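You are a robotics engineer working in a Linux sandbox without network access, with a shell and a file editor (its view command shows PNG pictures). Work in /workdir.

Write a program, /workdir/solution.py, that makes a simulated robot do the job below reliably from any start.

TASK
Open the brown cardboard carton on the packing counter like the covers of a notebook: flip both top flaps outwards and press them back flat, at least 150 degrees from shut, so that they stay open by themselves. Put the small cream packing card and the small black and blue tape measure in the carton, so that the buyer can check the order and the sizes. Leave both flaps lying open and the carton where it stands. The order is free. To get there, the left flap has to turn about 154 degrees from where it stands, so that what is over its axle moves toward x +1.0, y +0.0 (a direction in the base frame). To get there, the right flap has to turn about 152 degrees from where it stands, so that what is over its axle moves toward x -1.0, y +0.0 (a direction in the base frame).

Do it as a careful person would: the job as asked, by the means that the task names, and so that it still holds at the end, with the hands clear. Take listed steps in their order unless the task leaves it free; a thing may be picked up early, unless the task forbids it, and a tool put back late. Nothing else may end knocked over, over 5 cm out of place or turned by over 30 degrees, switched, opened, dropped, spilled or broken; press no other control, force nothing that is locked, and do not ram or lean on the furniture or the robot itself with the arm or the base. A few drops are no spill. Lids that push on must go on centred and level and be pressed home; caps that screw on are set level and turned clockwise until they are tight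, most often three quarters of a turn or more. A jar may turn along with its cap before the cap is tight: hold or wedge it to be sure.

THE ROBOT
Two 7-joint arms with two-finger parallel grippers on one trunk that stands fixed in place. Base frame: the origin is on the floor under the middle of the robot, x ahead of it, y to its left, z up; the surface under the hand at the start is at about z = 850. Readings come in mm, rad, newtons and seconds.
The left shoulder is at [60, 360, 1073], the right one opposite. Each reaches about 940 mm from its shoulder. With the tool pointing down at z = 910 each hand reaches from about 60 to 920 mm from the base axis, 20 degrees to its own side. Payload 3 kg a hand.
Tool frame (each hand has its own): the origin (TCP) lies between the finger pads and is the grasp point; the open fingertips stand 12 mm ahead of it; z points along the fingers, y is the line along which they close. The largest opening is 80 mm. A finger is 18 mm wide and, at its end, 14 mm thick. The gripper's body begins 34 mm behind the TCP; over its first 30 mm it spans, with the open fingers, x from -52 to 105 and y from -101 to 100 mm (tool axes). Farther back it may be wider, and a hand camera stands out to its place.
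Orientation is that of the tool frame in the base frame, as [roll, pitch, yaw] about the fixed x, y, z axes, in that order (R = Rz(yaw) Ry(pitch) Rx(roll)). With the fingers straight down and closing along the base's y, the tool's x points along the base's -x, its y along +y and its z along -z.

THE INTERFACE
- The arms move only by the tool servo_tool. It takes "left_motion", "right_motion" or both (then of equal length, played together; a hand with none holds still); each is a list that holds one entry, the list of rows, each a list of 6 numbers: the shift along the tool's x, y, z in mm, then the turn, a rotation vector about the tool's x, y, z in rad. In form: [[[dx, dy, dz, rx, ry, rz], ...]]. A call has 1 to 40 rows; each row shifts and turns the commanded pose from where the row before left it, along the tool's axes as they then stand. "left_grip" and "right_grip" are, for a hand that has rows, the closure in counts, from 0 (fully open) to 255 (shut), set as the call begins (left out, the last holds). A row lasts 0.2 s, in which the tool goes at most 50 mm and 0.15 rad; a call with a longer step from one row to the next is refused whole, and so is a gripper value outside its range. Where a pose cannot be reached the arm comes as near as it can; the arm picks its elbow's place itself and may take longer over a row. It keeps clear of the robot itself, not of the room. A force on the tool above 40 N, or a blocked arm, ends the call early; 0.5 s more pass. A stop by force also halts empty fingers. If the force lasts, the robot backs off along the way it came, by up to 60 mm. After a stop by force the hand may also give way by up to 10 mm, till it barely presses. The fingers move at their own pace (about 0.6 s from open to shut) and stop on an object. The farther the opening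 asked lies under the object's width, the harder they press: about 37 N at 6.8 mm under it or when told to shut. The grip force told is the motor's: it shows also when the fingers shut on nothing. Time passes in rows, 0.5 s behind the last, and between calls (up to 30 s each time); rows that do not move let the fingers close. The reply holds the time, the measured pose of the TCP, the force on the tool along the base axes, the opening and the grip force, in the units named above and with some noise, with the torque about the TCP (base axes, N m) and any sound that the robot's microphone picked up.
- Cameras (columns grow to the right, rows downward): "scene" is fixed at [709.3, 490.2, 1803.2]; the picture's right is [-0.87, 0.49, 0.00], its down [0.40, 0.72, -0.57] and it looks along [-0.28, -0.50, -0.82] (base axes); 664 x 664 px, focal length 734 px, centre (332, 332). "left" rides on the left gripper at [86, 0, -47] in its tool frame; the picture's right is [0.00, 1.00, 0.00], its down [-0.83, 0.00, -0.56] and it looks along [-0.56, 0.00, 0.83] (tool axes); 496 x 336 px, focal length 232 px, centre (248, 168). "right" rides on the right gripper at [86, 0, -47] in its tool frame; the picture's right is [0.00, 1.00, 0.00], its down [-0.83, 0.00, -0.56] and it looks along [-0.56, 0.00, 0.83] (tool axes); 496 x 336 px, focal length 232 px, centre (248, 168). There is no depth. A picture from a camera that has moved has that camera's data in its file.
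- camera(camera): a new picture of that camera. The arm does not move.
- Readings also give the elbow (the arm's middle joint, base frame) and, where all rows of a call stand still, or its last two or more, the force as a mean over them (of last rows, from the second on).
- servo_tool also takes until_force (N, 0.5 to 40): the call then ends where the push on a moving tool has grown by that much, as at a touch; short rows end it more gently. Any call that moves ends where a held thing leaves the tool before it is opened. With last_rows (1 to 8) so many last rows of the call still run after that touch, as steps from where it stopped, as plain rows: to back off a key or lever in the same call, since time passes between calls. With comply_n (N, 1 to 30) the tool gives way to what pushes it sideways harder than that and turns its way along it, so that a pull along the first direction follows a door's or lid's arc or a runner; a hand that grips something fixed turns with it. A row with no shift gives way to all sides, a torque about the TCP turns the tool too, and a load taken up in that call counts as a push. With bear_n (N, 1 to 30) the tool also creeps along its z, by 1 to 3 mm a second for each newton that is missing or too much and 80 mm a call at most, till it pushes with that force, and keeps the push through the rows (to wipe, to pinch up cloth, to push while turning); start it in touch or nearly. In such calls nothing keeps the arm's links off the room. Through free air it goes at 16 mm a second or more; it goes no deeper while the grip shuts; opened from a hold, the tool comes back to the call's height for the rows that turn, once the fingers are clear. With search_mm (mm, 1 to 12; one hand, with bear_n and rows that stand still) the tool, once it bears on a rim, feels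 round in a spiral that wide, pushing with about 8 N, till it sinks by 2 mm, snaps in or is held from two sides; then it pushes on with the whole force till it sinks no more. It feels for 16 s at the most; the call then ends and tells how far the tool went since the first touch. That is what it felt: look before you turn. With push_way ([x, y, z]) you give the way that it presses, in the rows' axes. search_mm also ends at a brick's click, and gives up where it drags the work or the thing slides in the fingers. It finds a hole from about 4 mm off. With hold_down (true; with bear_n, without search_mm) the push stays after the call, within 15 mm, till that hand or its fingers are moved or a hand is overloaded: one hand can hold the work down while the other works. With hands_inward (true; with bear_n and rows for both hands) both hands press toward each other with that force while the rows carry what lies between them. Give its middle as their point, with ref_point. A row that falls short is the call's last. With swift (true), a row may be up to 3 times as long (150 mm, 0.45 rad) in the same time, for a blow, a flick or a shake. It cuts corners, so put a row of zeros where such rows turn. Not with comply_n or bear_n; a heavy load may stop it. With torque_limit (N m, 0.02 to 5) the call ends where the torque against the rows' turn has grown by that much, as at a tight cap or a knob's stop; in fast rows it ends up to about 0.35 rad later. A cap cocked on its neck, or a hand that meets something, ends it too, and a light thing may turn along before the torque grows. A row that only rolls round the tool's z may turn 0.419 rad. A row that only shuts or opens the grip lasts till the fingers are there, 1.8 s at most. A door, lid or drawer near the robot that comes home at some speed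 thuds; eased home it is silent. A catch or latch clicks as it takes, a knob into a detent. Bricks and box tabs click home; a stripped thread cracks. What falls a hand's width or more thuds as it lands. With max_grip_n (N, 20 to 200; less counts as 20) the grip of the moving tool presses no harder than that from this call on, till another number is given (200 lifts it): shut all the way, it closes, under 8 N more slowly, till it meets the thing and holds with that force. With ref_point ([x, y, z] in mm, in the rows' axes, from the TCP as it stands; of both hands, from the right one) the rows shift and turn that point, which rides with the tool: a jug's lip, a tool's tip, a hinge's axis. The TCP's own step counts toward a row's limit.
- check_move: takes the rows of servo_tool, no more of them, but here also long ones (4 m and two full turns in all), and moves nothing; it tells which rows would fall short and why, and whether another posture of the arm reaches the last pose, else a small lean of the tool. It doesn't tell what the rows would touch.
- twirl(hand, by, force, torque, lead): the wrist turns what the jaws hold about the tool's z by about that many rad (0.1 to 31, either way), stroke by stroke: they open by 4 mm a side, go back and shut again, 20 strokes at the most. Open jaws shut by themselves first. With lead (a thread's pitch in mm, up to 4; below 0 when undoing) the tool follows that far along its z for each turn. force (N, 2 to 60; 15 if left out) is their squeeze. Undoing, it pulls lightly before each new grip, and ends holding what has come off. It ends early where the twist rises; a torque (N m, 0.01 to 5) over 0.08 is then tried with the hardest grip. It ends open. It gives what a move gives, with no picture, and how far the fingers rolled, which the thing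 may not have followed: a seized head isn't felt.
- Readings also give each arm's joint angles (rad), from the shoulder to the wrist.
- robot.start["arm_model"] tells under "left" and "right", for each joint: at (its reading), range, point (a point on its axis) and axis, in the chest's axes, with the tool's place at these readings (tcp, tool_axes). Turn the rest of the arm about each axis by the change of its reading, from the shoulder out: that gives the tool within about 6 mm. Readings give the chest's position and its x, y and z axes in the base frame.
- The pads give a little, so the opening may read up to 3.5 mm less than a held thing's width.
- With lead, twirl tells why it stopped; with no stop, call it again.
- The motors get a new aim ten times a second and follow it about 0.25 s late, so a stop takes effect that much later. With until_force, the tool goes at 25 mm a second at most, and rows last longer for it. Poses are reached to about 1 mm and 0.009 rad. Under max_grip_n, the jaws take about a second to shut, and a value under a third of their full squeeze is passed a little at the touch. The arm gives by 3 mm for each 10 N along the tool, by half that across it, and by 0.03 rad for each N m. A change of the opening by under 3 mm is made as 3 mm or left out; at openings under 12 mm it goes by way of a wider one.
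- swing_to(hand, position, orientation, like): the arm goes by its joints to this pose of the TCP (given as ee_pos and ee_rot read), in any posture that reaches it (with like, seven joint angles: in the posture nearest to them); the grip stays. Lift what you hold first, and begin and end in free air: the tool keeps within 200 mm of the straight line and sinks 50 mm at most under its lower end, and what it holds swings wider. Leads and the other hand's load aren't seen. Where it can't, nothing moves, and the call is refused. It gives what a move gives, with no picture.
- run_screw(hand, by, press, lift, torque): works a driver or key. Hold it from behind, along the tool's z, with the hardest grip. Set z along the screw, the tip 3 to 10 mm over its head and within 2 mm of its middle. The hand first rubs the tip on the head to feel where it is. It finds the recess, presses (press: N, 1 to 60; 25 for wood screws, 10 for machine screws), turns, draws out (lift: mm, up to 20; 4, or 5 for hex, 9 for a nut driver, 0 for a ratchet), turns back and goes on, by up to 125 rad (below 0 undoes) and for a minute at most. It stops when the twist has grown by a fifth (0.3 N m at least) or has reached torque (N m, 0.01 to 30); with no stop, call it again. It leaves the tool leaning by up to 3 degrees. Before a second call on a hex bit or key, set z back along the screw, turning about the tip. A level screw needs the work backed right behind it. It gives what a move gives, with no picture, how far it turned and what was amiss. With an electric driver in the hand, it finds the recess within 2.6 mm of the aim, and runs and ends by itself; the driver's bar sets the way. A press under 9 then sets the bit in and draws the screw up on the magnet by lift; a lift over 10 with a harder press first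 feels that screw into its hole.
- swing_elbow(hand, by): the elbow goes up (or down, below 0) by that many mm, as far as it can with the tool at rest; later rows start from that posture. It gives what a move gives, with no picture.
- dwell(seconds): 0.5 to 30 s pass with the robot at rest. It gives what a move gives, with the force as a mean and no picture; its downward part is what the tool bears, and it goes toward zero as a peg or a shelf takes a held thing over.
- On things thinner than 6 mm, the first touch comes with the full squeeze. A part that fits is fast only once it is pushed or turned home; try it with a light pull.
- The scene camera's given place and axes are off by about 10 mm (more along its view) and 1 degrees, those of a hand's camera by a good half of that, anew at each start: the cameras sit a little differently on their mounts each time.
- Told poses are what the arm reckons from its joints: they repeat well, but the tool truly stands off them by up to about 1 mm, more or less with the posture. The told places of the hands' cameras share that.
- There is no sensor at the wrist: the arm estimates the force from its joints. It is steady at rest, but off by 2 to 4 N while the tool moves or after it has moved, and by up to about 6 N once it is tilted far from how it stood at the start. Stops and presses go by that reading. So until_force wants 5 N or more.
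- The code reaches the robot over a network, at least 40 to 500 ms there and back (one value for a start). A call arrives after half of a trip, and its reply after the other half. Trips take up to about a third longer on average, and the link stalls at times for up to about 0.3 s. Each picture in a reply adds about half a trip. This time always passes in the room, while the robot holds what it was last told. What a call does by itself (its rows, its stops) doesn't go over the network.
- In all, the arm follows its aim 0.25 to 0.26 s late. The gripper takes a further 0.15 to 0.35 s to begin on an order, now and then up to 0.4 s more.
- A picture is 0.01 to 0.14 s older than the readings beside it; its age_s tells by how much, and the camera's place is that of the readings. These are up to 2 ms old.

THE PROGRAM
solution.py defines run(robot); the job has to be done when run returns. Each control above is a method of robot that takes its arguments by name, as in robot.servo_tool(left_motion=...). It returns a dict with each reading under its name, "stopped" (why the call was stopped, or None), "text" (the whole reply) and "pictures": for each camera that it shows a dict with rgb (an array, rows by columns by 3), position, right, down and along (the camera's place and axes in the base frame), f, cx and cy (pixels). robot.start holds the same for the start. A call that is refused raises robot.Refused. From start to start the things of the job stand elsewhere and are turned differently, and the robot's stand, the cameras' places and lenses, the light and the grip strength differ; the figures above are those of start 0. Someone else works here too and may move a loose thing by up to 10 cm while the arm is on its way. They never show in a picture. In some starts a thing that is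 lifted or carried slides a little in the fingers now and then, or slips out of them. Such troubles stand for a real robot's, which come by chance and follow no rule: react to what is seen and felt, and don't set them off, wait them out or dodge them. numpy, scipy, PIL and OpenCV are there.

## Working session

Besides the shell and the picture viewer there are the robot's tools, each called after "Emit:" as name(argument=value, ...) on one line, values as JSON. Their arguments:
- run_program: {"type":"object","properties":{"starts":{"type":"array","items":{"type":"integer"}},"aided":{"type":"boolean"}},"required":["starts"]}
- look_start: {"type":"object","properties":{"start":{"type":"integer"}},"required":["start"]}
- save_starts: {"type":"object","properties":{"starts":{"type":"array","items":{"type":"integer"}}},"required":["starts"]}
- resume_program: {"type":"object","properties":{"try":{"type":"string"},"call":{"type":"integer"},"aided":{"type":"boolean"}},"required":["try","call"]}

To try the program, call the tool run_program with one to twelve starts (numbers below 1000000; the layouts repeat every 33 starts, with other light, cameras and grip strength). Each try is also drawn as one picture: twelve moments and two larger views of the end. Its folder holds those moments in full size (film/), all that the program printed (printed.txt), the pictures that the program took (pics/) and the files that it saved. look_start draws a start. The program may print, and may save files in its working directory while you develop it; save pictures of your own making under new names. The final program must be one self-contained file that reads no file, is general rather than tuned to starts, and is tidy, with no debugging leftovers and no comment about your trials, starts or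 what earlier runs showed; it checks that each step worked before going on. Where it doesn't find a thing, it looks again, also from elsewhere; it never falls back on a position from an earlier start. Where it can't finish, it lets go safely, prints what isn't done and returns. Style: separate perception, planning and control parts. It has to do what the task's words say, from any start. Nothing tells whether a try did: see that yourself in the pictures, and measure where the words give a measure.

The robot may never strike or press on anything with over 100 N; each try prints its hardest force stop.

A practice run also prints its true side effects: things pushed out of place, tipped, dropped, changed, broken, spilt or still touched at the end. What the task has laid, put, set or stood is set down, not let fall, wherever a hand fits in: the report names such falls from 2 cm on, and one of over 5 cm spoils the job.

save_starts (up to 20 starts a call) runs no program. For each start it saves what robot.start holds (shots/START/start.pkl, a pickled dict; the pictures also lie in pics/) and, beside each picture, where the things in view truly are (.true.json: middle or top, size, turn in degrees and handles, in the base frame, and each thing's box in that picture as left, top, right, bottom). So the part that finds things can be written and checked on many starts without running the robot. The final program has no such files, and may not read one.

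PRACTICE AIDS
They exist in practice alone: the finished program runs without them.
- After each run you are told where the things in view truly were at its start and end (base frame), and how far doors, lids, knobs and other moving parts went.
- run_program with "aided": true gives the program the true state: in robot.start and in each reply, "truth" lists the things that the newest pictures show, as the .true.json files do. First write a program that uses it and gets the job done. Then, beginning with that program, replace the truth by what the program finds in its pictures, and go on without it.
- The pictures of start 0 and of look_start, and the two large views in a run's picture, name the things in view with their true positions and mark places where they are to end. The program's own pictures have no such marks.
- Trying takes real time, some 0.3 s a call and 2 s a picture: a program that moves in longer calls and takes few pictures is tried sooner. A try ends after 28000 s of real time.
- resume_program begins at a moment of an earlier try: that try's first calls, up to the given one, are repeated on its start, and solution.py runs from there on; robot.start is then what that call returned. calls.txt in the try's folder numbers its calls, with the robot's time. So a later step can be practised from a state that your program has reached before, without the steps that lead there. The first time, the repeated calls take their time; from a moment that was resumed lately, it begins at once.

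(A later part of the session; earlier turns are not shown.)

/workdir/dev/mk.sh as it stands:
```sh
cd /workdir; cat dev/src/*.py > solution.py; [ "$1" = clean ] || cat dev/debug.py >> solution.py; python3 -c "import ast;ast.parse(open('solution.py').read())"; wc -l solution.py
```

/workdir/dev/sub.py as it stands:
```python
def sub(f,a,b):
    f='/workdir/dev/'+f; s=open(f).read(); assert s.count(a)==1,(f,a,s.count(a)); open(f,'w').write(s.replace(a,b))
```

Emit:
run_program(starts=[287,353,264,270,273,279,281,283,289,292,293,295])

```text
start 287: the program crashed; ended at 16 s after 15 calls; force stops 0; side effects: none; picture: runs/073_start287/film.png
truly, at the start (base frame, mm): left flap middle [727.0, -14.0, 952.0], turned to 10.8 degrees (shut 0.0, open 170.0); right flap middle [669.0, 95.0, 954.0], turned to 12.9 degrees (shut 0.0, open 170.0); packing card middle [610.0, -420.0, 850.0], turned -90.0 degrees; unsealed red-marked Brivenn t-shirt carton middle [698.0, 40.0, 895.0], turned 118.0 degrees; tape measure middle [807.0, 304.0, 883.0], turned -58.0 degrees; rubber stamp middle [780.0, -330.0, 889.0], turned -90.0 degrees; bagged t-shirt middle [695.0, 41.0, 917.0]; bagged t-shirt middle [698.0, 41.0, 892.0]; bagged t-shirt middle [701.0, 42.0, 867.0]
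truly, at the end (base frame, mm): left flap middle [727.0, -14.0, 952.0], turned to 10.8 degrees (shut 0.0, open 170.0); right flap middle [669.0, 95.0, 954.0], turned to 12.9 degrees (shut 0.0, open 170.0); packing card middle [610.0, -420.0, 850.0], turned -90.0 degrees; unsealed red-marked Brivenn t-shirt carton middle [698.0, 40.0, 895.0], turned 118.0 degrees; tape measure middle [807.0, 304.0, 883.0], turned -58.0 degrees
truly, parts that move: left flap turns from 0 (shut) to 170 (open) degrees: 10.8 at the start, 10.8 to 10.8 on the way, 10.8 at the end; right flap turns from 0 (shut) to 170 (open) degrees: 12.9 at the start, 12.9 to 12.9 on the way, 12.9 at the end
Traceback (most recent call last):
  File "solution.py", line 2089, in run
    try: _run(_Robot(robot))
         ~~~~^^^^^^^^^^^^^^^
  File "solution.py", line 1994, in run
    job.do()
    ~~~~~~^^
  File "solution.py", line 1660, in do
    self.survey()
    ~~~~~~~~~~~^^
  File "solution.py", line 1713, in survey
    counter, carton = find_counter(views), find_carton(views)
                                           ~~~~~~~~~~~^^^^^^^
  File "solution.py", line 2048, in g
    _log('   ','[%d]'%(len(_REC)-1),name,len(views),s or None,'%.1fs'%(_time.time()-t0)); return r
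                                                    ^^^^^^^^^
ValueError: The truth value of an array with more than one element is ambiguous. Use a.any() or a.all()

start 353: the program crashed; ended at 13 s after 15 calls; force stops 0; side effects: none; picture: runs/073_start353/film.png
truly, at the start (base frame, mm): left flap middle [727.0, -14.0, 952.0], turned to 10.8 degrees (shut 0.0, open 170.0); right flap middle [669.0, 95.0, 954.0], turned to 12.9 degrees (shut 0.0, open 170.0); packing card middle [610.0, -420.0, 850.0], turned -90.0 degrees; unsealed red-marked Brivenn t-shirt carton middle [698.0, 40.0, 895.0], turned 118.0 degrees; tape measure middle [807.0, 304.0, 883.0], turned -58.0 degrees; rubber stamp middle [780.0, -330.0, 889.0], turned -90.0 degrees; bagged t-shirt middle [695.0, 41.0, 917.0]; bagged t-shirt middle [698.0, 41.0, 892.0]
truly, at the end (base frame, mm): left flap middle [727.0, -14.0, 952.0], turned to 10.8 degrees (shut 0.0, open 170.0); right flap middle [669.0, 95.0, 954.0], turned to 12.9 degrees (shut 0.0, open 170.0); packing card middle [610.0, -420.0, 850.0], turned -90.0 degrees; unsealed red-marked Brivenn t-shirt carton middle [698.0, 40.0, 895.0], turned 118.0 degrees; tape measure middle [807.0, 304.0, 883.0], turned -58.0 degrees
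truly, parts that move: left flap turns from 0 (shut) to 170 (open) degrees: 10.8 at the start, 10.8 to 10.8 on the way, 10.8 at the end; right flap turns from 0 (shut) to 170 (open) degrees: 12.9 at the start, 12.9 to 12.9 on the way, 12.9 at the end
Traceback (most recent call last):
  File "solution.py", line 2089, in run
    try: _run(_Robot(robot))
         ~~~~^^^^^^^^^^^^^^^
  File "solution.py", line 1994, in run
    job.do()
    ~~~~~~^^
  File "solution.py", line 1660, in do
    self.survey()
    ~~~~~~~~~~~^^
  File "solution.py", line 1713, in survey
    counter, carton = find_counter(views), find_carton(views)
                                           ~~~~~~~~~~~^^^^^^^
  File "solution.py", line 2048, in g
    _log('   ','[%d]'%(len(_REC)-1),name,len(views),s or None,'%.1fs'%(_time.time()-t0)); return r
                                                    ^^^^^^^^^
ValueError: The truth value of an array with more than one element is ambiguous. Use a.any() or a.all()

start 264: the program crashed; ended at 15 s after 15 calls; force stops 0; side effects: none; picture: runs/073_start264/film.png
truly, at the start (base frame, mm): left flap middle [582.0, 100.0, 952.0], turned to 10.8 degrees (shut 0.0, open 170.0); right flap middle [458.0, 100.0, 954.0], turned to 12.9 degrees (shut 0.0, open 170.0); packing card middle [410.0, -320.0, 850.0], turned -90.0 degrees; unsealed red-marked Brivenn t-shirt carton middle [520.0, 100.0, 895.0], turned -180.0 degrees; tape measure middle [413.0, 384.0, 883.0], turned -16.0 degrees; rubber stamp middle [580.0, -230.0, 889.0], turned -90.0 degrees; lid middle [800.0, 200.0, 1060.0], turned -90.0 degrees; bagged t-shirt middle [518.0, 98.0, 917.0]; bagged t-shirt middle [519.0, 101.0, 892.0]; ink pad middle [760.0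, -220.0, 858.0], turned -90.0 degrees; bagged t-shirt middle [520.0, 103.0, 867.0]
truly, at the end (base frame, mm): left flap middle [582.0, 100.0, 952.0], turned to 10.8 degrees (shut 0.0, open 170.0); right flap middle [458.0, 100.0, 954.0], turned to 12.9 degrees (shut 0.0, open 170.0); packing card middle [410.0, -320.0, 850.0], turned -90.0 degrees; unsealed red-marked Brivenn t-shirt carton middle [520.0, 100.0, 895.0], turned -180.0 degrees; tape measure middle [413.0, 384.0, 883.0], turned -16.0 degrees; rubber stamp middle [580.0, -230.0, 889.0], turned -90.0 degrees
truly, parts that move: left flap turns from 0 (shut) to 170 (open) degrees: 10.8 at the start, 10.8 to 10.8 on the way, 10.8 at the end; right flap turns from 0 (shut) to 170 (open) degrees: 12.9 at the start, 12.9 to 12.9 on the way, 12.9 at the end; cash box key turns from 0 (shut) to 90 (open) degrees: 0 at the start, 0 to 0 on the way, 0 at the end; cash box lid turns from 0 (shut) to 105 (open) degrees: -0 at the start, -0 to -0 on the way, -0 at the end
Traceback (most recent call last):
  File "solution.py", line 2089, in run
    try: _run(_Robot(robot))
         ~~~~^^^^^^^^^^^^^^^
  File "solution.py", line 1994, in run
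    job.do()
    ~~~~~~^^
  File "solution.py", line 1660, in do
    self.survey()
    ~~~~~~~~~~~^^
  File "solution.py", line 1713, in survey
    counter, carton = find_counter(views), find_carton(views)
                                           ~~~~~~~~~~~^^^^^^^
  File "solution.py", line 2048, in g
    _log('   ','[%d]'%(len(_REC)-1),name,len(views),s or None,'%.1fs'%(_time.time()-t0)); return r
                                                    ^^^^^^^^^
ValueError: The truth value of an array with more than one element is ambiguous. Use a.any() or a.all()

start 270: the program crashed; ended at 15 s after 15 calls; force stops 0; side effects: none; picture: runs/073_start270/film.png
truly, at the start (base frame, mm): left flap middle [645.0, 139.0, 952.0], turned to 10.8 degrees (shut 0.0, open 170.0); right flap middle [615.0, 19.0, 954.0], turned to 12.9 degrees (shut 0.0, open 170.0); packing card middle [510.0, -370.0, 850.0], turned -90.0 degrees; unsealed red-marked Brivenn t-shirt carton middle [630.0, 79.0, 895.0], turned -104.0 degrees; tape measure middle [634.0, 372.0, 883.0], turned 65.0 degrees; bagged t-shirt middle [632.0, 77.0, 917.0]; bagged t-shirt middle [629.0, 78.0, 892.0]; bagged t-shirt middle [627.0, 80.0, 867.0]; lid middle [900.0, 150.0, 1060.0], turned -90.0 degrees
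truly, at the end (base frame, mm): left flap middle [645.0, 139.0, 952.0], turned to 10.8 degrees (shut 0.0, open 170.0); right flap middle [615.0, 19.0, 954.0], turned to 12.9 degrees (shut 0.0, open 170.0); packing card middle [510.0, -370.0, 850.0], turned -90.0 degrees; unsealed red-marked Brivenn t-shirt carton middle [630.0, 79.0, 895.0], turned -104.0 degrees; tape measure middle [634.0, 372.0, 883.0], turned 65.0 degrees; rubber stamp middle [680.0, -280.0, 889.0], turned -90.0 degrees
truly, parts that move: left flap turns from 0 (shut) to 170 (open) degrees: 10.8 at the start, 10.8 to 10.8 on the way, 10.8 at the end; right flap turns from 0 (shut) to 170 (open) degrees: 12.9 at the start, 12.9 to 12.9 on the way, 12.9 at the end; cash box key turns from 0 (shut) to 90 (open) degrees: 0 at the start, 0 to 0 on the way, 0 at the end
Traceback (most recent call last):
  File "solution.py", line 2089, in run
    try: _run(_Robot(robot))
         ~~~~^^^^^^^^^^^^^^^
  File "solution.py", line 1994, in run
    job.do()
    ~~~~~~^^
  File "solution.py", line 1660, in do
    self.survey()
    ~~~~~~~~~~~^^
  File "solution.py", line 1713, in survey
    counter, carton = find_counter(views), find_carton(views)
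                                           ~~~~~~~~~~~^^^^^^^
  File "solution.py", line 2048, in g
    _log('   ','[%d]'%(len(_REC)-1),name,len(views),s or None,'%.1fs'%(_time.time()-t0)); return r
                                                    ^^^^^^^^^
ValueError: The truth value of an array with more than one element is ambiguous. Use a.any() or a.all()

start 273: the program crashed; ended at 18 s after 15 calls; force stops 0; side effects: none; picture: runs/073_start273/film.png
truly, at the start (base frame, mm): left flap middle [570.0, 160.0, 952.0], turned to 10.8 degrees (shut 0.0, open 170.0); right flap middle [452.0, 120.0, 954.0], turned to 12.9 degrees (shut 0.0, open 170.0); packing card middle [410.0, -270.0, 850.0], turned -90.0 degrees; unsealed red-marked Brivenn t-shirt carton middle [511.0, 140.0, 895.0], turned -161.0 degrees; tape measure middle [523.0, 477.0, 883.0], turned 178.0 degrees; rubber stamp middle [580.0, -180.0, 889.0], turned -90.0 degrees; bagged t-shirt middle [510.0, 137.0, 917.0]; bagged t-shirt middle [510.0, 140.0, 892.0]; ink pad middle [760.0, -170.0, 858.0], turned -90.0 degrees; bagged t-shirt middle [510.0, 143.0, 867.0]; lid middle [800.0, 250.0, 1060.0], turned -90.0 degrees; tape dispenser middle [810.0, 30.0, 886.0], turned -90.0 degrees; cash box key middle [656.0, -409.0, 886.0], turned to 0.0 degrees (shut 0.0, open 90.0)
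truly, at the end (base frame, mm): left flap middle [570.0, 160.0, 952.0], turned to 10.8 degrees (shut 0.0, open 170.0); right flap middle [452.0, 120.0, 954.0], turned to 12.9 degrees (shut 0.0, open 170.0); packing card middle [410.0, -270.0, 850.0], turned -90.0 degrees; unsealed red-marked Brivenn t-shirt carton middle [511.0, 140.0, 895.0], turned -161.0 degrees; tape measure middle [523.0, 477.0, 883.0], turned 178.0 degrees; rubber stamp middle [580.0, -180.0, 889.0], turned -90.0 degrees
truly, parts that move: left flap turns from 0 (shut) to 170 (open) degrees: 10.8 at the start, 10.8 to 10.8 on the way, 10.8 at the end; right flap turns from 0 (shut) to 170 (open) degrees: 12.9 at the start, 12.9 to 12.9 on the way, 12.9 at the end; cash box key turns from 0 (shut) to 90 (open) degrees: 0 at the start, 0 to 0 on the way, 0 at the end; cash box lid turns from 0 (shut) to 105 (open) degrees: -0 at the start, -0 to -0 on the way, -0 at the end
Traceback (most recent call last):
  File "solution.py", line 2089, in run
    try: _run(_Robot(robot))
         ~~~~^^^^^^^^^^^^^^^
  File "solution.py", line 1994, in run
    job.do()
    ~~~~~~^^
  File "solution.py", line 1660, in do
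    self.survey()
    ~~~~~~~~~~~^^
  File "solution.py", line 1713, in survey
    counter, carton = find_counter(views), find_carton(views)
                                           ~~~~~~~~~~~^^^^^^^
  File "solution.py", line 2048, in g
    _log('   ','[%d]'%(len(_REC)-1),name,len(views),s or None,'%.1fs'%(_time.time()-t0)); return r
                                                    ^^^^^^^^^
ValueError: The truth value of an array with more than one element is ambiguous. Use a.any() or a.all()

start 279: the program crashed; ended at 14 s after 15 calls; force stops 0; side effects: none; picture: runs/073_start279/film.png
truly, at the start (base frame, mm): left flap middle [532.0, -50.0, 952.0], turned to 10.8 degrees (shut 0.0, open 170.0); right flap middle [408.0, -50.0, 954.0], turned to 12.9 degrees (shut 0.0, open 170.0); packing card middle [360.0, -470.0, 850.0], turned -90.0 degrees; unsealed red-marked Brivenn t-shirt carton middle [470.0, -50.0, 895.0], turned -180.0 degrees; tape measure middle [401.0, 195.0, 883.0], turned -120.0 degrees; lid middle [750.0, 50.0, 1060.0], turned -90.0 degrees; water bottle middle [750.0, 50.0, 956.0], turned -90.0 degrees; rubber stamp middle [530.0, -380.0, 889.0], turned -90.0 degrees; tumbler middle [750.0, 170.0, 896.0], turned -90.0 degrees; ink pad middle [710.0, -370.0, 858.0], turned -90.0 degrees; bagged t-shirt middle [468.0, -52.0, 917.0]; iron plug middle [835.0, 390.0, 1050.0], turned -90.0 degrees; tape dispenser middle [760.0, -170.0, 886.0], turned -90.0 degrees; bagged t-shirt middle [469.0, -49.0, 892.0]; pen pot middle [760.0, 310.0, 899.0], turned -90.0 degrees; cash box lid middle [691.0, -610.0, 913.0], turned to -0.0 degrees (shut 0.0, open 105.0)
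truly, at the end (base frame, mm): left flap middle [532.0, -50.0, 952.0], turned to 10.8 degrees (shut 0.0, open 170.0); right flap middle [408.0, -50.0, 954.0], turned to 12.9 degrees (shut 0.0, open 170.0); packing card middle [360.0, -470.0, 850.0], turned -90.0 degrees; unsealed red-marked Brivenn t-shirt carton middle [470.0, -50.0, 895.0], turned -180.0 degrees; tape measure middle [401.0, 195.0, 883.0], turned -120.0 degrees; rubber stamp middle [530.0, -380.0, 889.0], turned -90.0 degrees
truly, parts that move: left flap turns from 0 (shut) to 170 (open) degrees: 10.8 at the start, 10.8 to 10.8 on the way, 10.8 at the end; right flap turns from 0 (shut) to 170 (open) degrees: 12.9 at the start, 12.9 to 12.9 on the way, 12.9 at the end; cash box lid turns from 0 (shut) to 105 (open) degrees: -0 at the start, -0 to -0 on the way, -0 at the end; cash box key turns from 0 (shut) to 90 (open) degrees: 0 at the start, 0 to 0 on the way, 0 at the end; iron heat dial turns from 0 (shut) to 270 (open) degrees: 0 at the start, 0 to 0 on the way, 0 at the end
Traceback (most recent call last):
  File "solution.py", line 2089, in run
    try: _run(_Robot(robot))
         ~~~~^^^^^^^^^^^^^^^
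  File "solution.py", line 1994, in run
    job.do()
    ~~~~~~^^
  File "solution.py", line 1660, in do
    self.survey()
    ~~~~~~~~~~~^^
  File "solution.py", line 1713, in survey
    counter, carton = find_counter(views), find_carton(views)
                                           ~~~~~~~~~~~^^^^^^^
  File "solution.py", line 2048, in g
    _log('   ','[%d]'%(len(_REC)-1),name,len(views),s or None,'%.1fs'%(_time.time()-t0)); return r
                                                    ^^^^^^^^^
ValueError: The truth value of an array with more than one element is ambiguous. Use a.any() or a.all()

start 281: the program crashed; ended at 12 s after 15 calls; force stops 0; side effects: none; picture: runs/073_start281/film.png
truly, at the start (base frame, mm): left flap middle [635.0, 102.0, 952.0], turned to 10.8 degrees (shut 0.0, open 170.0); right flap middle [591.0, -14.0, 954.0], turned to 12.9 degrees (shut 0.0, open 170.0); packing card middle [510.0, -420.0, 850.0], turned -90.0 degrees; unsealed red-marked Brivenn t-shirt carton middle [613.0, 44.0, 895.0], turned -110.0 degrees; tape measure middle [602.0, 289.0, 883.0], turned -87.0 degrees; lid middle [900.0, 100.0, 1060.0], turned -90.0 degrees; bagged t-shirt middle [614.0, 42.0, 917.0]; water bottle middle [900.0, 100.0, 956.0], turned -90.0 degrees; tumbler middle [900.0, 220.0, 896.0], turned -90.0 degrees; pen pot middle [910.0, 360.0, 899.0], turned -90.0 degrees; iron plug middle [985.0, 440.0, 1050.0], turned -90.0 degrees; rubber stamp middle [680.0, -330.0, 889.0], turned -90.0 degrees
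truly, at the end (base frame, mm): left flap middle [635.0, 102.0, 952.0], turned to 10.8 degrees (shut 0.0, open 170.0); right flap middle [591.0, -14.0, 954.0], turned to 12.9 degrees (shut 0.0, open 170.0); packing card middle [510.0, -420.0, 850.0], turned -90.0 degrees; unsealed red-marked Brivenn t-shirt carton middle [613.0, 44.0, 895.0], turned -110.0 degrees; tape measure middle [602.0, 289.0, 883.0], turned -87.0 degrees
truly, parts that move: left flap turns from 0 (shut) to 170 (open) degrees: 10.8 at the start, 10.8 to 10.8 on the way, 10.8 at the end; right flap turns from 0 (shut) to 170 (open) degrees: 12.9 at the start, 12.9 to 12.9 on the way, 12.9 at the end; cash box key turns from 0 (shut) to 90 (open) degrees: 0 at the start, 0 to 0 on the way, 0 at the end
Traceback (most recent call last):
  File "solution.py", line 2089, in run
    try: _run(_Robot(robot))
         ~~~~^^^^^^^^^^^^^^^
  File "solution.py", line 1994, in run
    job.do()
    ~~~~~~^^
  File "solution.py", line 1660, in do
    self.survey()
    ~~~~~~~~~~~^^
  File "solution.py", line 1713, in survey
    counter, carton = find_counter(views), find_carton(views)
                                           ~~~~~~~~~~~^^^^^^^
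  File "solution.py", line 2048, in g
    _log('   ','[%d]'%(len(_REC)-1),name,len(views),s or None,'%.1fs'%(_time.time()-t0)); return r
                                                    ^^^^^^^^^
ValueError: The truth value of an array with more than one element is ambiguous. Use a.any() or a.all()

start 283: the program crashed; ended at 14 s after 15 calls; force stops 0; side effects: none; picture: runs/073_start283/film.png
truly, at the start (base frame, mm): left flap middle [754.0, 123.0, 952.0], turned to 10.8 degrees (shut 0.0, open 170.0); right flap middle [633.0, 95.0, 954.0], turned to 12.9 degrees (shut 0.0, open 170.0); packing card middle [560.0, -320.0, 850.0], turned -90.0 degrees; unsealed red-marked Brivenn t-shirt carton middle [694.0, 109.0, 895.0], turned -167.0 degrees; tape measure middle [519.0, 441.0, 883.0], turned -16.0 degrees; bagged t-shirt middle [693.0, 107.0, 917.0]; bagged t-shirt middle [693.0, 109.0, 892.0]
truly, at the end (base frame, mm): left flap middle [754.0, 123.0, 952.0], turned to 10.8 degrees (shut 0.0, open 170.0); right flap middle [633.0, 95.0, 954.0], turned to 12.9 degrees (shut 0.0, open 170.0); packing card middle [560.0, -320.0, 850.0], turned -90.0 degrees; unsealed red-marked Brivenn t-shirt carton middle [694.0, 109.0, 895.0], turned -167.0 degrees; tape measure middle [519.0, 441.0, 883.0], turned -16.0 degrees
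truly, parts that move: left flap turns from 0 (shut) to 170 (open) degrees: 10.8 at the start, 10.8 to 10.8 on the way, 10.8 at the end; right flap turns from 0 (shut) to 170 (open) degrees: 12.9 at the start, 12.9 to 12.9 on the way, 12.9 at the end
Traceback (most recent call last):
  File "solution.py", line 2089, in run
    try: _run(_Robot(robot))
         ~~~~^^^^^^^^^^^^^^^
  File "solution.py", line 1994, in run
    job.do()
    ~~~~~~^^
  File "solution.py", line 1660, in do
    self.survey()
    ~~~~~~~~~~~^^
  File "solution.py", line 1713, in survey
    counter, carton = find_counter(views), find_carton(views)
                                           ~~~~~~~~~~~^^^^^^^
  File "solution.py", line 2048, in g
    _log('   ','[%d]'%(len(_REC)-1),name,len(views),s or None,'%.1fs'%(_time.time()-t0)); return r
                                                    ^^^^^^^^^
ValueError: The truth value of an array with more than one element is ambiguous. Use a.any() or a.all()

start 289: the program crashed; ended at 17 s after 15 calls; force stops 0; side effects: none; picture: runs/073_start289/film.png
truly, at the start (base frame, mm): left flap middle [723.0, 22.0, 952.0], turned to 10.8 degrees (shut 0.0, open 170.0); right flap middle [689.0, -98.0, 954.0], turned to 12.9 degrees (shut 0.0, open 170.0); packing card middle [610.0, -420.0, 850.0], turned -90.0 degrees; unsealed red-marked Brivenn t-shirt carton middle [706.0, -38.0, 895.0], turned -106.0 degrees; tape measure middle [812.0, 323.0, 883.0], turned 135.0 degrees; bagged t-shirt middle [707.0, -40.0, 917.0]; bagged t-shirt middle [705.0, -38.0, 892.0]; rubber stamp middle [780.0, -330.0, 889.0], turned -90.0 degrees; bagged t-shirt middle [703.0, -37.0, 867.0]
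truly, at the end (base frame, mm): left flap middle [723.0, 22.0, 952.0], turned to 10.8 degrees (shut 0.0, open 170.0); right flap middle [689.0, -98.0, 954.0], turned to 12.9 degrees (shut 0.0, open 170.0); packing card middle [610.0, -420.0, 850.0], turned -90.0 degrees; unsealed red-marked Brivenn t-shirt carton middle [706.0, -38.0, 895.0], turned -106.0 degrees; tape measure middle [812.0, 323.0, 883.0], turned 135.0 degrees
truly, parts that move: left flap turns from 0 (shut) to 170 (open) degrees: 10.8 at the start, 10.8 to 10.8 on the way, 10.8 at the end; right flap turns from 0 (shut) to 170 (open) degrees: 12.9 at the start, 12.9 to 12.9 on the way, 12.9 at the end
Traceback (most recent call last):
  File "solution.py", line 2089, in run
    try: _run(_Robot(robot))
         ~~~~^^^^^^^^^^^^^^^
  File "solution.py", line 1994, in run
    job.do()
    ~~~~~~^^
  File "solution.py", line 1660, in do
    self.survey()
    ~~~~~~~~~~~^^
  File "solution.py", line 1713, in survey
    counter, carton = find_counter(views), find_carton(views)
                                           ~~~~~~~~~~~^^^^^^^
  File "solution.py", line 2048, in g
    _log('   ','[%d]'%(len(_REC)-1),name,len(views),s or None,'%.1fs'%(_time.time()-t0)); return r
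                                                    ^^^^^^^^^
ValueError: The truth value of an array with more than one element is ambiguous. Use a.any() or a.all()

start 292: the program crashed; ended at 14 s after 15 calls; force stops 0; side effects: none; picture: runs/073_start292/film.png
truly, at the start (base frame, mm): left flap middle [630.0, 235.0, 952.0], turned to 10.8 degrees (shut 0.0, open 170.0); right flap middle [535.0, 155.0, 954.0], turned to 12.9 degrees (shut 0.0, open 170.0); packing card middle [460.0, -270.0, 850.0], turned -90.0 degrees; unsealed red-marked Brivenn t-shirt carton middle [583.0, 195.0, 895.0], turned -140.0 degrees; tape measure middle [453.0, 482.0, 883.0], turned -164.0 degrees; bagged t-shirt middle [583.0, 192.0, 917.0]; bagged t-shirt middle [582.0, 195.0, 892.0]; bagged t-shirt middle [581.0, 198.0, 867.0]; rubber stamp middle [630.0, -180.0, 889.0], turned -90.0 degrees
truly, at the end (base frame, mm): left flap middle [630.0, 235.0, 952.0], turned to 10.8 degrees (shut 0.0, open 170.0); right flap middle [535.0, 155.0, 954.0], turned to 12.9 degrees (shut 0.0, open 170.0); packing card middle [460.0, -270.0, 850.0], turned -90.0 degrees; unsealed red-marked Brivenn t-shirt carton middle [583.0, 195.0, 895.0], turned -140.0 degrees; tape measure middle [453.0, 482.0, 883.0], turned -164.0 degrees; rubber stamp middle [630.0, -180.0, 889.0], turned -90.0 degrees
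truly, parts that move: left flap turns from 0 (shut) to 170 (open) degrees: 10.8 at the start, 10.8 to 10.8 on the way, 10.8 at the end; right flap turns from 0 (shut) to 170 (open) degrees: 12.9 at the start, 12.9 to 12.9 on the way, 12.9 at the end; cash box key turns from 0 (shut) to 90 (open) degrees: 0 at the start, 0 to 0 on the way, 0 at the end; cash box lid turns from 0 (shut) to 105 (open) degrees: -0 at the start, -0 to -0 on the way, -0 at the end
Traceback (most recent call last):
  File "solution.py", line 2089, in run
    try: _run(_Robot(robot))
         ~~~~^^^^^^^^^^^^^^^
  File "solution.py", line 1994, in run
    job.do()
    ~~~~~~^^
  File "solution.py", line 1660, in do
    self.survey()
    ~~~~~~~~~~~^^
  File "solution.py", line 1713, in survey
    counter, carton = find_counter(views), find_carton(views)
                                           ~~~~~~~~~~~^^^^^^^
  File "solution.py", line 2048, in g
    _log('   ','[%d]'%(len(_REC)-1),name,len(views),s or None,'%.1fs'%(_time.time()-t0)); return r
                                                    ^^^^^^^^^
ValueError: The truth value of an array with more than one element is ambiguous. Use a.any() or a.all()

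start 293: the program crashed; ended at 15 s after 15 calls; force stops 0; side effects: none; picture: runs/073_start293/film.png
truly, at the start (base frame, mm): left flap middle [510.0, 8.0, 952.0], turned to 10.8 degrees (shut 0.0, open 170.0); right flap middle [387.0, 22.0, 954.0], turned to 12.9 degrees (shut 0.0, open 170.0); packing card middle [360.0, -370.0, 850.0], turned -90.0 degrees; unsealed red-marked Brivenn t-shirt carton middle [449.0, 15.0, 895.0], turned 173.0 degrees; tape measure middle [650.0, 269.0, 883.0], turned 29.0 degrees; lid middle [750.0, 150.0, 1060.0], turned -90.0 degrees; rubber stamp middle [530.0, -280.0, 889.0], turned -90.0 degrees; ink pad middle [710.0, -270.0, 858.0], turned -90.0 degrees; water bottle middle [750.0, 150.0, 956.0], turned -90.0 degrees; bagged t-shirt middle [447.0, 13.0, 917.0]; iron plug middle [835.0, 490.0, 1050.0], turned -90.0 degrees; bagged t-shirt middle [448.0, 16.0, 892.0]; tumbler middle [750.0, 270.0, 896.0], turned -90.0 degrees; cash box lid middle [691.0, -510.0, 913.0], turned to -0.0 degrees (shut 0.0, open 105.0); cash box key middle [606.0, -509.0, 886.0], turned to 0.0 degrees (shut 0.0, open 90.0); tape dispenser middle [760.0, -70.0, 886.0], turned -90.0 degrees
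truly, at the end (base frame, mm): left flap middle [510.0, 8.0, 952.0], turned to 10.8 degrees (shut 0.0, open 170.0); right flap middle [387.0, 22.0, 954.0], turned to 12.9 degrees (shut 0.0, open 170.0); packing card middle [360.0, -370.0, 850.0], turned -90.0 degrees; unsealed red-marked Brivenn t-shirt carton middle [449.0, 15.0, 895.0], turned 173.0 degrees; tape measure middle [650.0, 269.0, 883.0], turned 29.0 degrees
truly, parts that move: left flap turns from 0 (shut) to 170 (open) degrees: 10.8 at the start, 10.8 to 10.8 on the way, 10.8 at the end; right flap turns from 0 (shut) to 170 (open) degrees: 12.9 at the start, 12.9 to 12.9 on the way, 12.9 at the end; cash box lid turns from 0 (shut) to 105 (open) degrees: -0 at the start, -0 to -0 on the way, -0 at the end; cash box key turns from 0 (shut) to 90 (open) degrees: 0 at the start, 0 to 0 on the way, 0 at the end
Traceback (most recent call last):
  File "solution.py", line 2089, in run
    try: _run(_Robot(robot))
         ~~~~^^^^^^^^^^^^^^^
  File "solution.py", line 1994, in run
    job.do()
    ~~~~~~^^
  File "solution.py", line 1660, in do
    self.survey()
    ~~~~~~~~~~~^^
  File "solution.py", line 1713, in survey
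    counter, carton = find_counter(views), find_carton(views)
                                           ~~~~~~~~~~~^^^^^^^
  File "solution.py", line 2048, in g
    _log('   ','[%d]'%(len(_REC)-1),name,len(views),s or None,'%.1fs'%(_time.time()-t0)); return r
                                                    ^^^^^^^^^
ValueError: The truth value of an array with more than one element is ambiguous. Use a.any() or a.all()

start 295: the program crashed; ended at 14 s after 15 calls; force stops 0; side effects: none; picture: runs/073_start295/film.png
truly, at the start (base frame, mm): left flap middle [539.0, 109.0, 952.0], turned to 10.8 degrees (shut 0.0, open 170.0); right flap middle [457.0, 202.0, 954.0], turned to 12.9 degrees (shut 0.0, open 170.0); packing card middle [410.0, -270.0, 850.0], turned -90.0 degrees; unsealed red-marked Brivenn t-shirt carton middle [498.0, 155.0, 895.0], turned 131.0 degrees; tape measure middle [475.0, 489.0, 883.0], turned -156.0 degrees; lid middle [800.0, 250.0, 1060.0], turned -90.0 degrees; rubber stamp middle [580.0, -180.0, 889.0], turned -90.0 degrees; bagged t-shirt middle [495.0, 155.0, 917.0]; iron plug middle [885.0, 590.0, 1050.0], turned -90.0 degrees
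truly, at the end (base frame, mm): left flap middle [539.0, 109.0, 952.0], turned to 10.8 degrees (shut 0.0, open 170.0); right flap middle [457.0, 202.0, 954.0], turned to 12.9 degrees (shut 0.0, open 170.0); packing card middle [410.0, -270.0, 850.0], turned -90.0 degrees; unsealed red-marked Brivenn t-shirt carton middle [498.0, 155.0, 895.0], turned 131.0 degrees; tape measure middle [475.0, 489.0, 883.0], turned -156.0 degrees; rubber stamp middle [580.0, -180.0, 889.0], turned -90.0 degrees
truly, parts that move: left flap turns from 0 (shut) to 170 (open) degrees: 10.8 at the start, 10.8 to 10.8 on the way, 10.8 at the end; right flap turns from 0 (shut) to 170 (open) degrees: 12.9 at the start, 12.9 to 12.9 on the way, 12.9 at the end; cash box key turns from 0 (shut) to 90 (open) degrees: 0 at the start, 0 to 0 on the way, 0 at the end; cash box lid turns from 0 (shut) to 105 (open) degrees: -0 at the start, -0 to -0 on the way, -0 at the end
Traceback (most recent call last):
  File "solution.py", line 2089, in run
    try: _run(_Robot(robot))
         ~~~~^^^^^^^^^^^^^^^
  File "solution.py", line 1994, in run
    job.do()
    ~~~~~~^^
  File "solution.py", line 1660, in do
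    self.survey()
    ~~~~~~~~~~~^^
  File "solution.py", line 1713, in survey
    counter, carton = find_counter(views), find_carton(views)
                                           ~~~~~~~~~~~^^^^^^^
  File "solution.py", line 2048, in g
    _log('   ','[%d]'%(len(_REC)-1),name,len(views),s or None,'%.1fs'%(_time.time()-t0)); return r
                                                    ^^^^^^^^^
ValueError: The truth value of an array with more than one element is ambiguous. Use a.any() or a.all()
```

```bash
cd /workdir/dev; python3 - <<'E'
from sub import sub
sub('debug.py',"len(views),s or None,","len(views),str(s) or None,")
E
cd ..; sh dev/mk.sh
```

```text
2091 solution.py
```

Emit:
run_program(starts=[287])

```text
start 287: the program ran to its end; ended at 287 s after 149 calls; force stops 0; side effects: none; picture: runs/074_start287/film.png
truly, at the start (base frame, mm): left flap middle [727.0, -14.0, 952.0], turned to 10.8 degrees (shut 0.0, open 170.0); right flap middle [669.0, 95.0, 954.0], turned to 12.9 degrees (shut 0.0, open 170.0); packing card middle [610.0, -420.0, 850.0], turned -90.0 degrees; unsealed red-marked Brivenn t-shirt carton middle [698.0, 40.0, 895.0], turned 118.0 degrees; tape measure middle [807.0, 304.0, 883.0], turned -58.0 degrees; rubber stamp middle [780.0, -330.0, 889.0], turned -90.0 degrees; bagged t-shirt middle [695.0, 41.0, 917.0]; bagged t-shirt middle [698.0, 41.0, 892.0]; bagged t-shirt middle [701.0, 42.0, 867.0]
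truly, at the end (base frame, mm): left flap middle [775.0, -114.0, 952.0], turned to 168.4 degrees (shut 0.0, open 170.0); right flap middle [617.0, 198.0, 954.0], turned to 166.5 degrees (shut 0.0, open 170.0); packing card middle [553.0, -40.0, 888.0], turned -63.0 degrees; unsealed red-marked Brivenn t-shirt carton middle [696.0, 42.0, 895.0], turned 117.0 degrees; tape measure middle [840.0, 115.0, 887.0], turned -63.0 degrees
truly, parts that move: left flap turns from 0 (shut) to 170 (open) degrees: 10.8 at the start, 10.8 to 168.4 on the way, 168.4 at the end; right flap turns from 0 (shut) to 170 (open) degrees: 12.9 at the start, 1.3 to 166.5 on the way, 166.5 at the end; top packing counter drawer slides from 0 (shut) to 488 (open) mm: 0 at the start, 0 to 0 on the way, 0 at the end; cash box key turns from 0 (shut) to 90 (open) degrees: 0 at the start, 0 to 0 on the way, 0 at the end; cash box lid turns from 0 (shut) to 105 (open) degrees: -0 at the start, -0 to -0 on the way, -0 at the end
open the near flap: the carton is not where it was
Done.
```

```bash
cd /workdir; python3 dev/scan.py 074; grep -n -A12 "open_flap -1" runs/074_start287/log.txt | cut -c1-170 | head -34
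```

```text
074_start287 L23 F1r c34 r40 | Tl c410 r34 | F-1r c75 r22!the carton is not where it w | F-1l c87 r40 | Tl c156 r7 | Cr c138 r9
50:open_flap -1
51-    plan right [ 678.5    4.  1066. ] z [-0.24, 0.44, -0.87] cost 75 room 22 open 0 1.4s
52-      #56 112.0 r 22 [ 678.5    3.9 1065.6] F [-0.4, 0.2, 0.5] w 0.0 q [ 0.4  0.6 -0.1  1.3  0.6  1.4  1.3] ez 1291.0 
53-    [17] find_carton 1 None 0.0s
54-  SETBACK the carton is not where it was
55-      #59 118.1 r 22 [ 531.4 -261.3 1299.8] F [0.1, 0.0, -0.5] w 0.0 q [ 0.3 -0.3 -0.1  1.8 -0.   1.5 -0.7] ez 1398.9 
56-take_stock
57-    [18] find_carton 2 [700.9  36.3 -61.9 166.5   2.2] 0.1s
58-    [19] find_tape 2 [821.   35.7 962.5] 123 True 0.7s
59-    [20] find_card 2 [ 611.5 -421.8  850.5] 0  0.0s
60-    [21] find_bottle 2 [1005.6   94.5] true None 0.0s
61:open_flap -1
62-    plan left [ 615.5  -26.7 1070.4] z [-0.08, 0.15, -0.98] cost 87 room 40 open 0 6.3s
63-      #63 130.8 l 14 [ 616.9  -25.5 1069.3] F [1.0, 0.2, -1.6] w 0.0 q [ 0.5  0.5  0.2  1.3 -0.2  1.5 -0.4] ez 1303.1 
64-    [22] find_carton 1 [700.1  37.3 -61.8 166.5   2.2] 0.0s
65-    plan left [ 614.9  -26.  1070.4] z [-0.08, 0.15, -0.98] cost 87 room 40 open 0 0.8s
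66-      #66 132.8 l 1 [ 615.2  -26.3 1071.2] F [-0.3, 1.3, 0.6] w 0.0 q [ 0.5  0.5  0.2  1.3 -0.2  1.5 -0.4] ez 1304.1 
67-      #67 134.3 l 3 [616.4 -27.2 979.2] F [-0.2, 1.6, 4.0] w 0.0 q [ 0.5  0.7  0.2  1.2 -0.3  1.5 -0.3] ez 1257.9 
68-      #68 136.7 l 8 [615.3 -27.4 943.6] F [-0.4, 0.6, 2.2] w 0.0 q [ 0.5  0.8  0.2  1.3 -0.3  1.5 -0.3] ez 1249.0 
69-      #69 138.3 l 4 [609.3 -14.9 943.4] F [0.5, -3.1, 2.7] w 0.0 q [ 0.5  0.7  0.2  1.3 -0.3  1.4 -0.3] ez 1262.0 
70-      #70 143.1 l 20 [525.2 141.3 981.3] F [0.1, -0.8, 2.0] w 0.0 q [ 0.5  0.4  0.1  1.7 -0.4  1.7 -0.4] ez 1326.1 
71-      #71 144.5 l 3 [523.3 145.2 972.2] F [1.9, -1.7, 1.4] w 0.0 q [ 0.5  0.4  0.1  1.8 -0.4  1.7 -0.4] ez 1327.9 
72-      #72 145.9 l 3 [ 523.3  144.7 1062. ] F [-0.9, 0.3, -0.6] w 0.0 q [ 0.5  0.3  0.2  1.6 -0.4  1.9 -0.4] ez 1344.0 
73-      #74 149.8 l 10 [ 535.2  333.9 1300.1] F [-1.3, 0.4, 0.5] w 0.0 q [ 0.2 -0.3 -0.1  1.8 -0.   1.5 -0.9] ez 1399.0 
```

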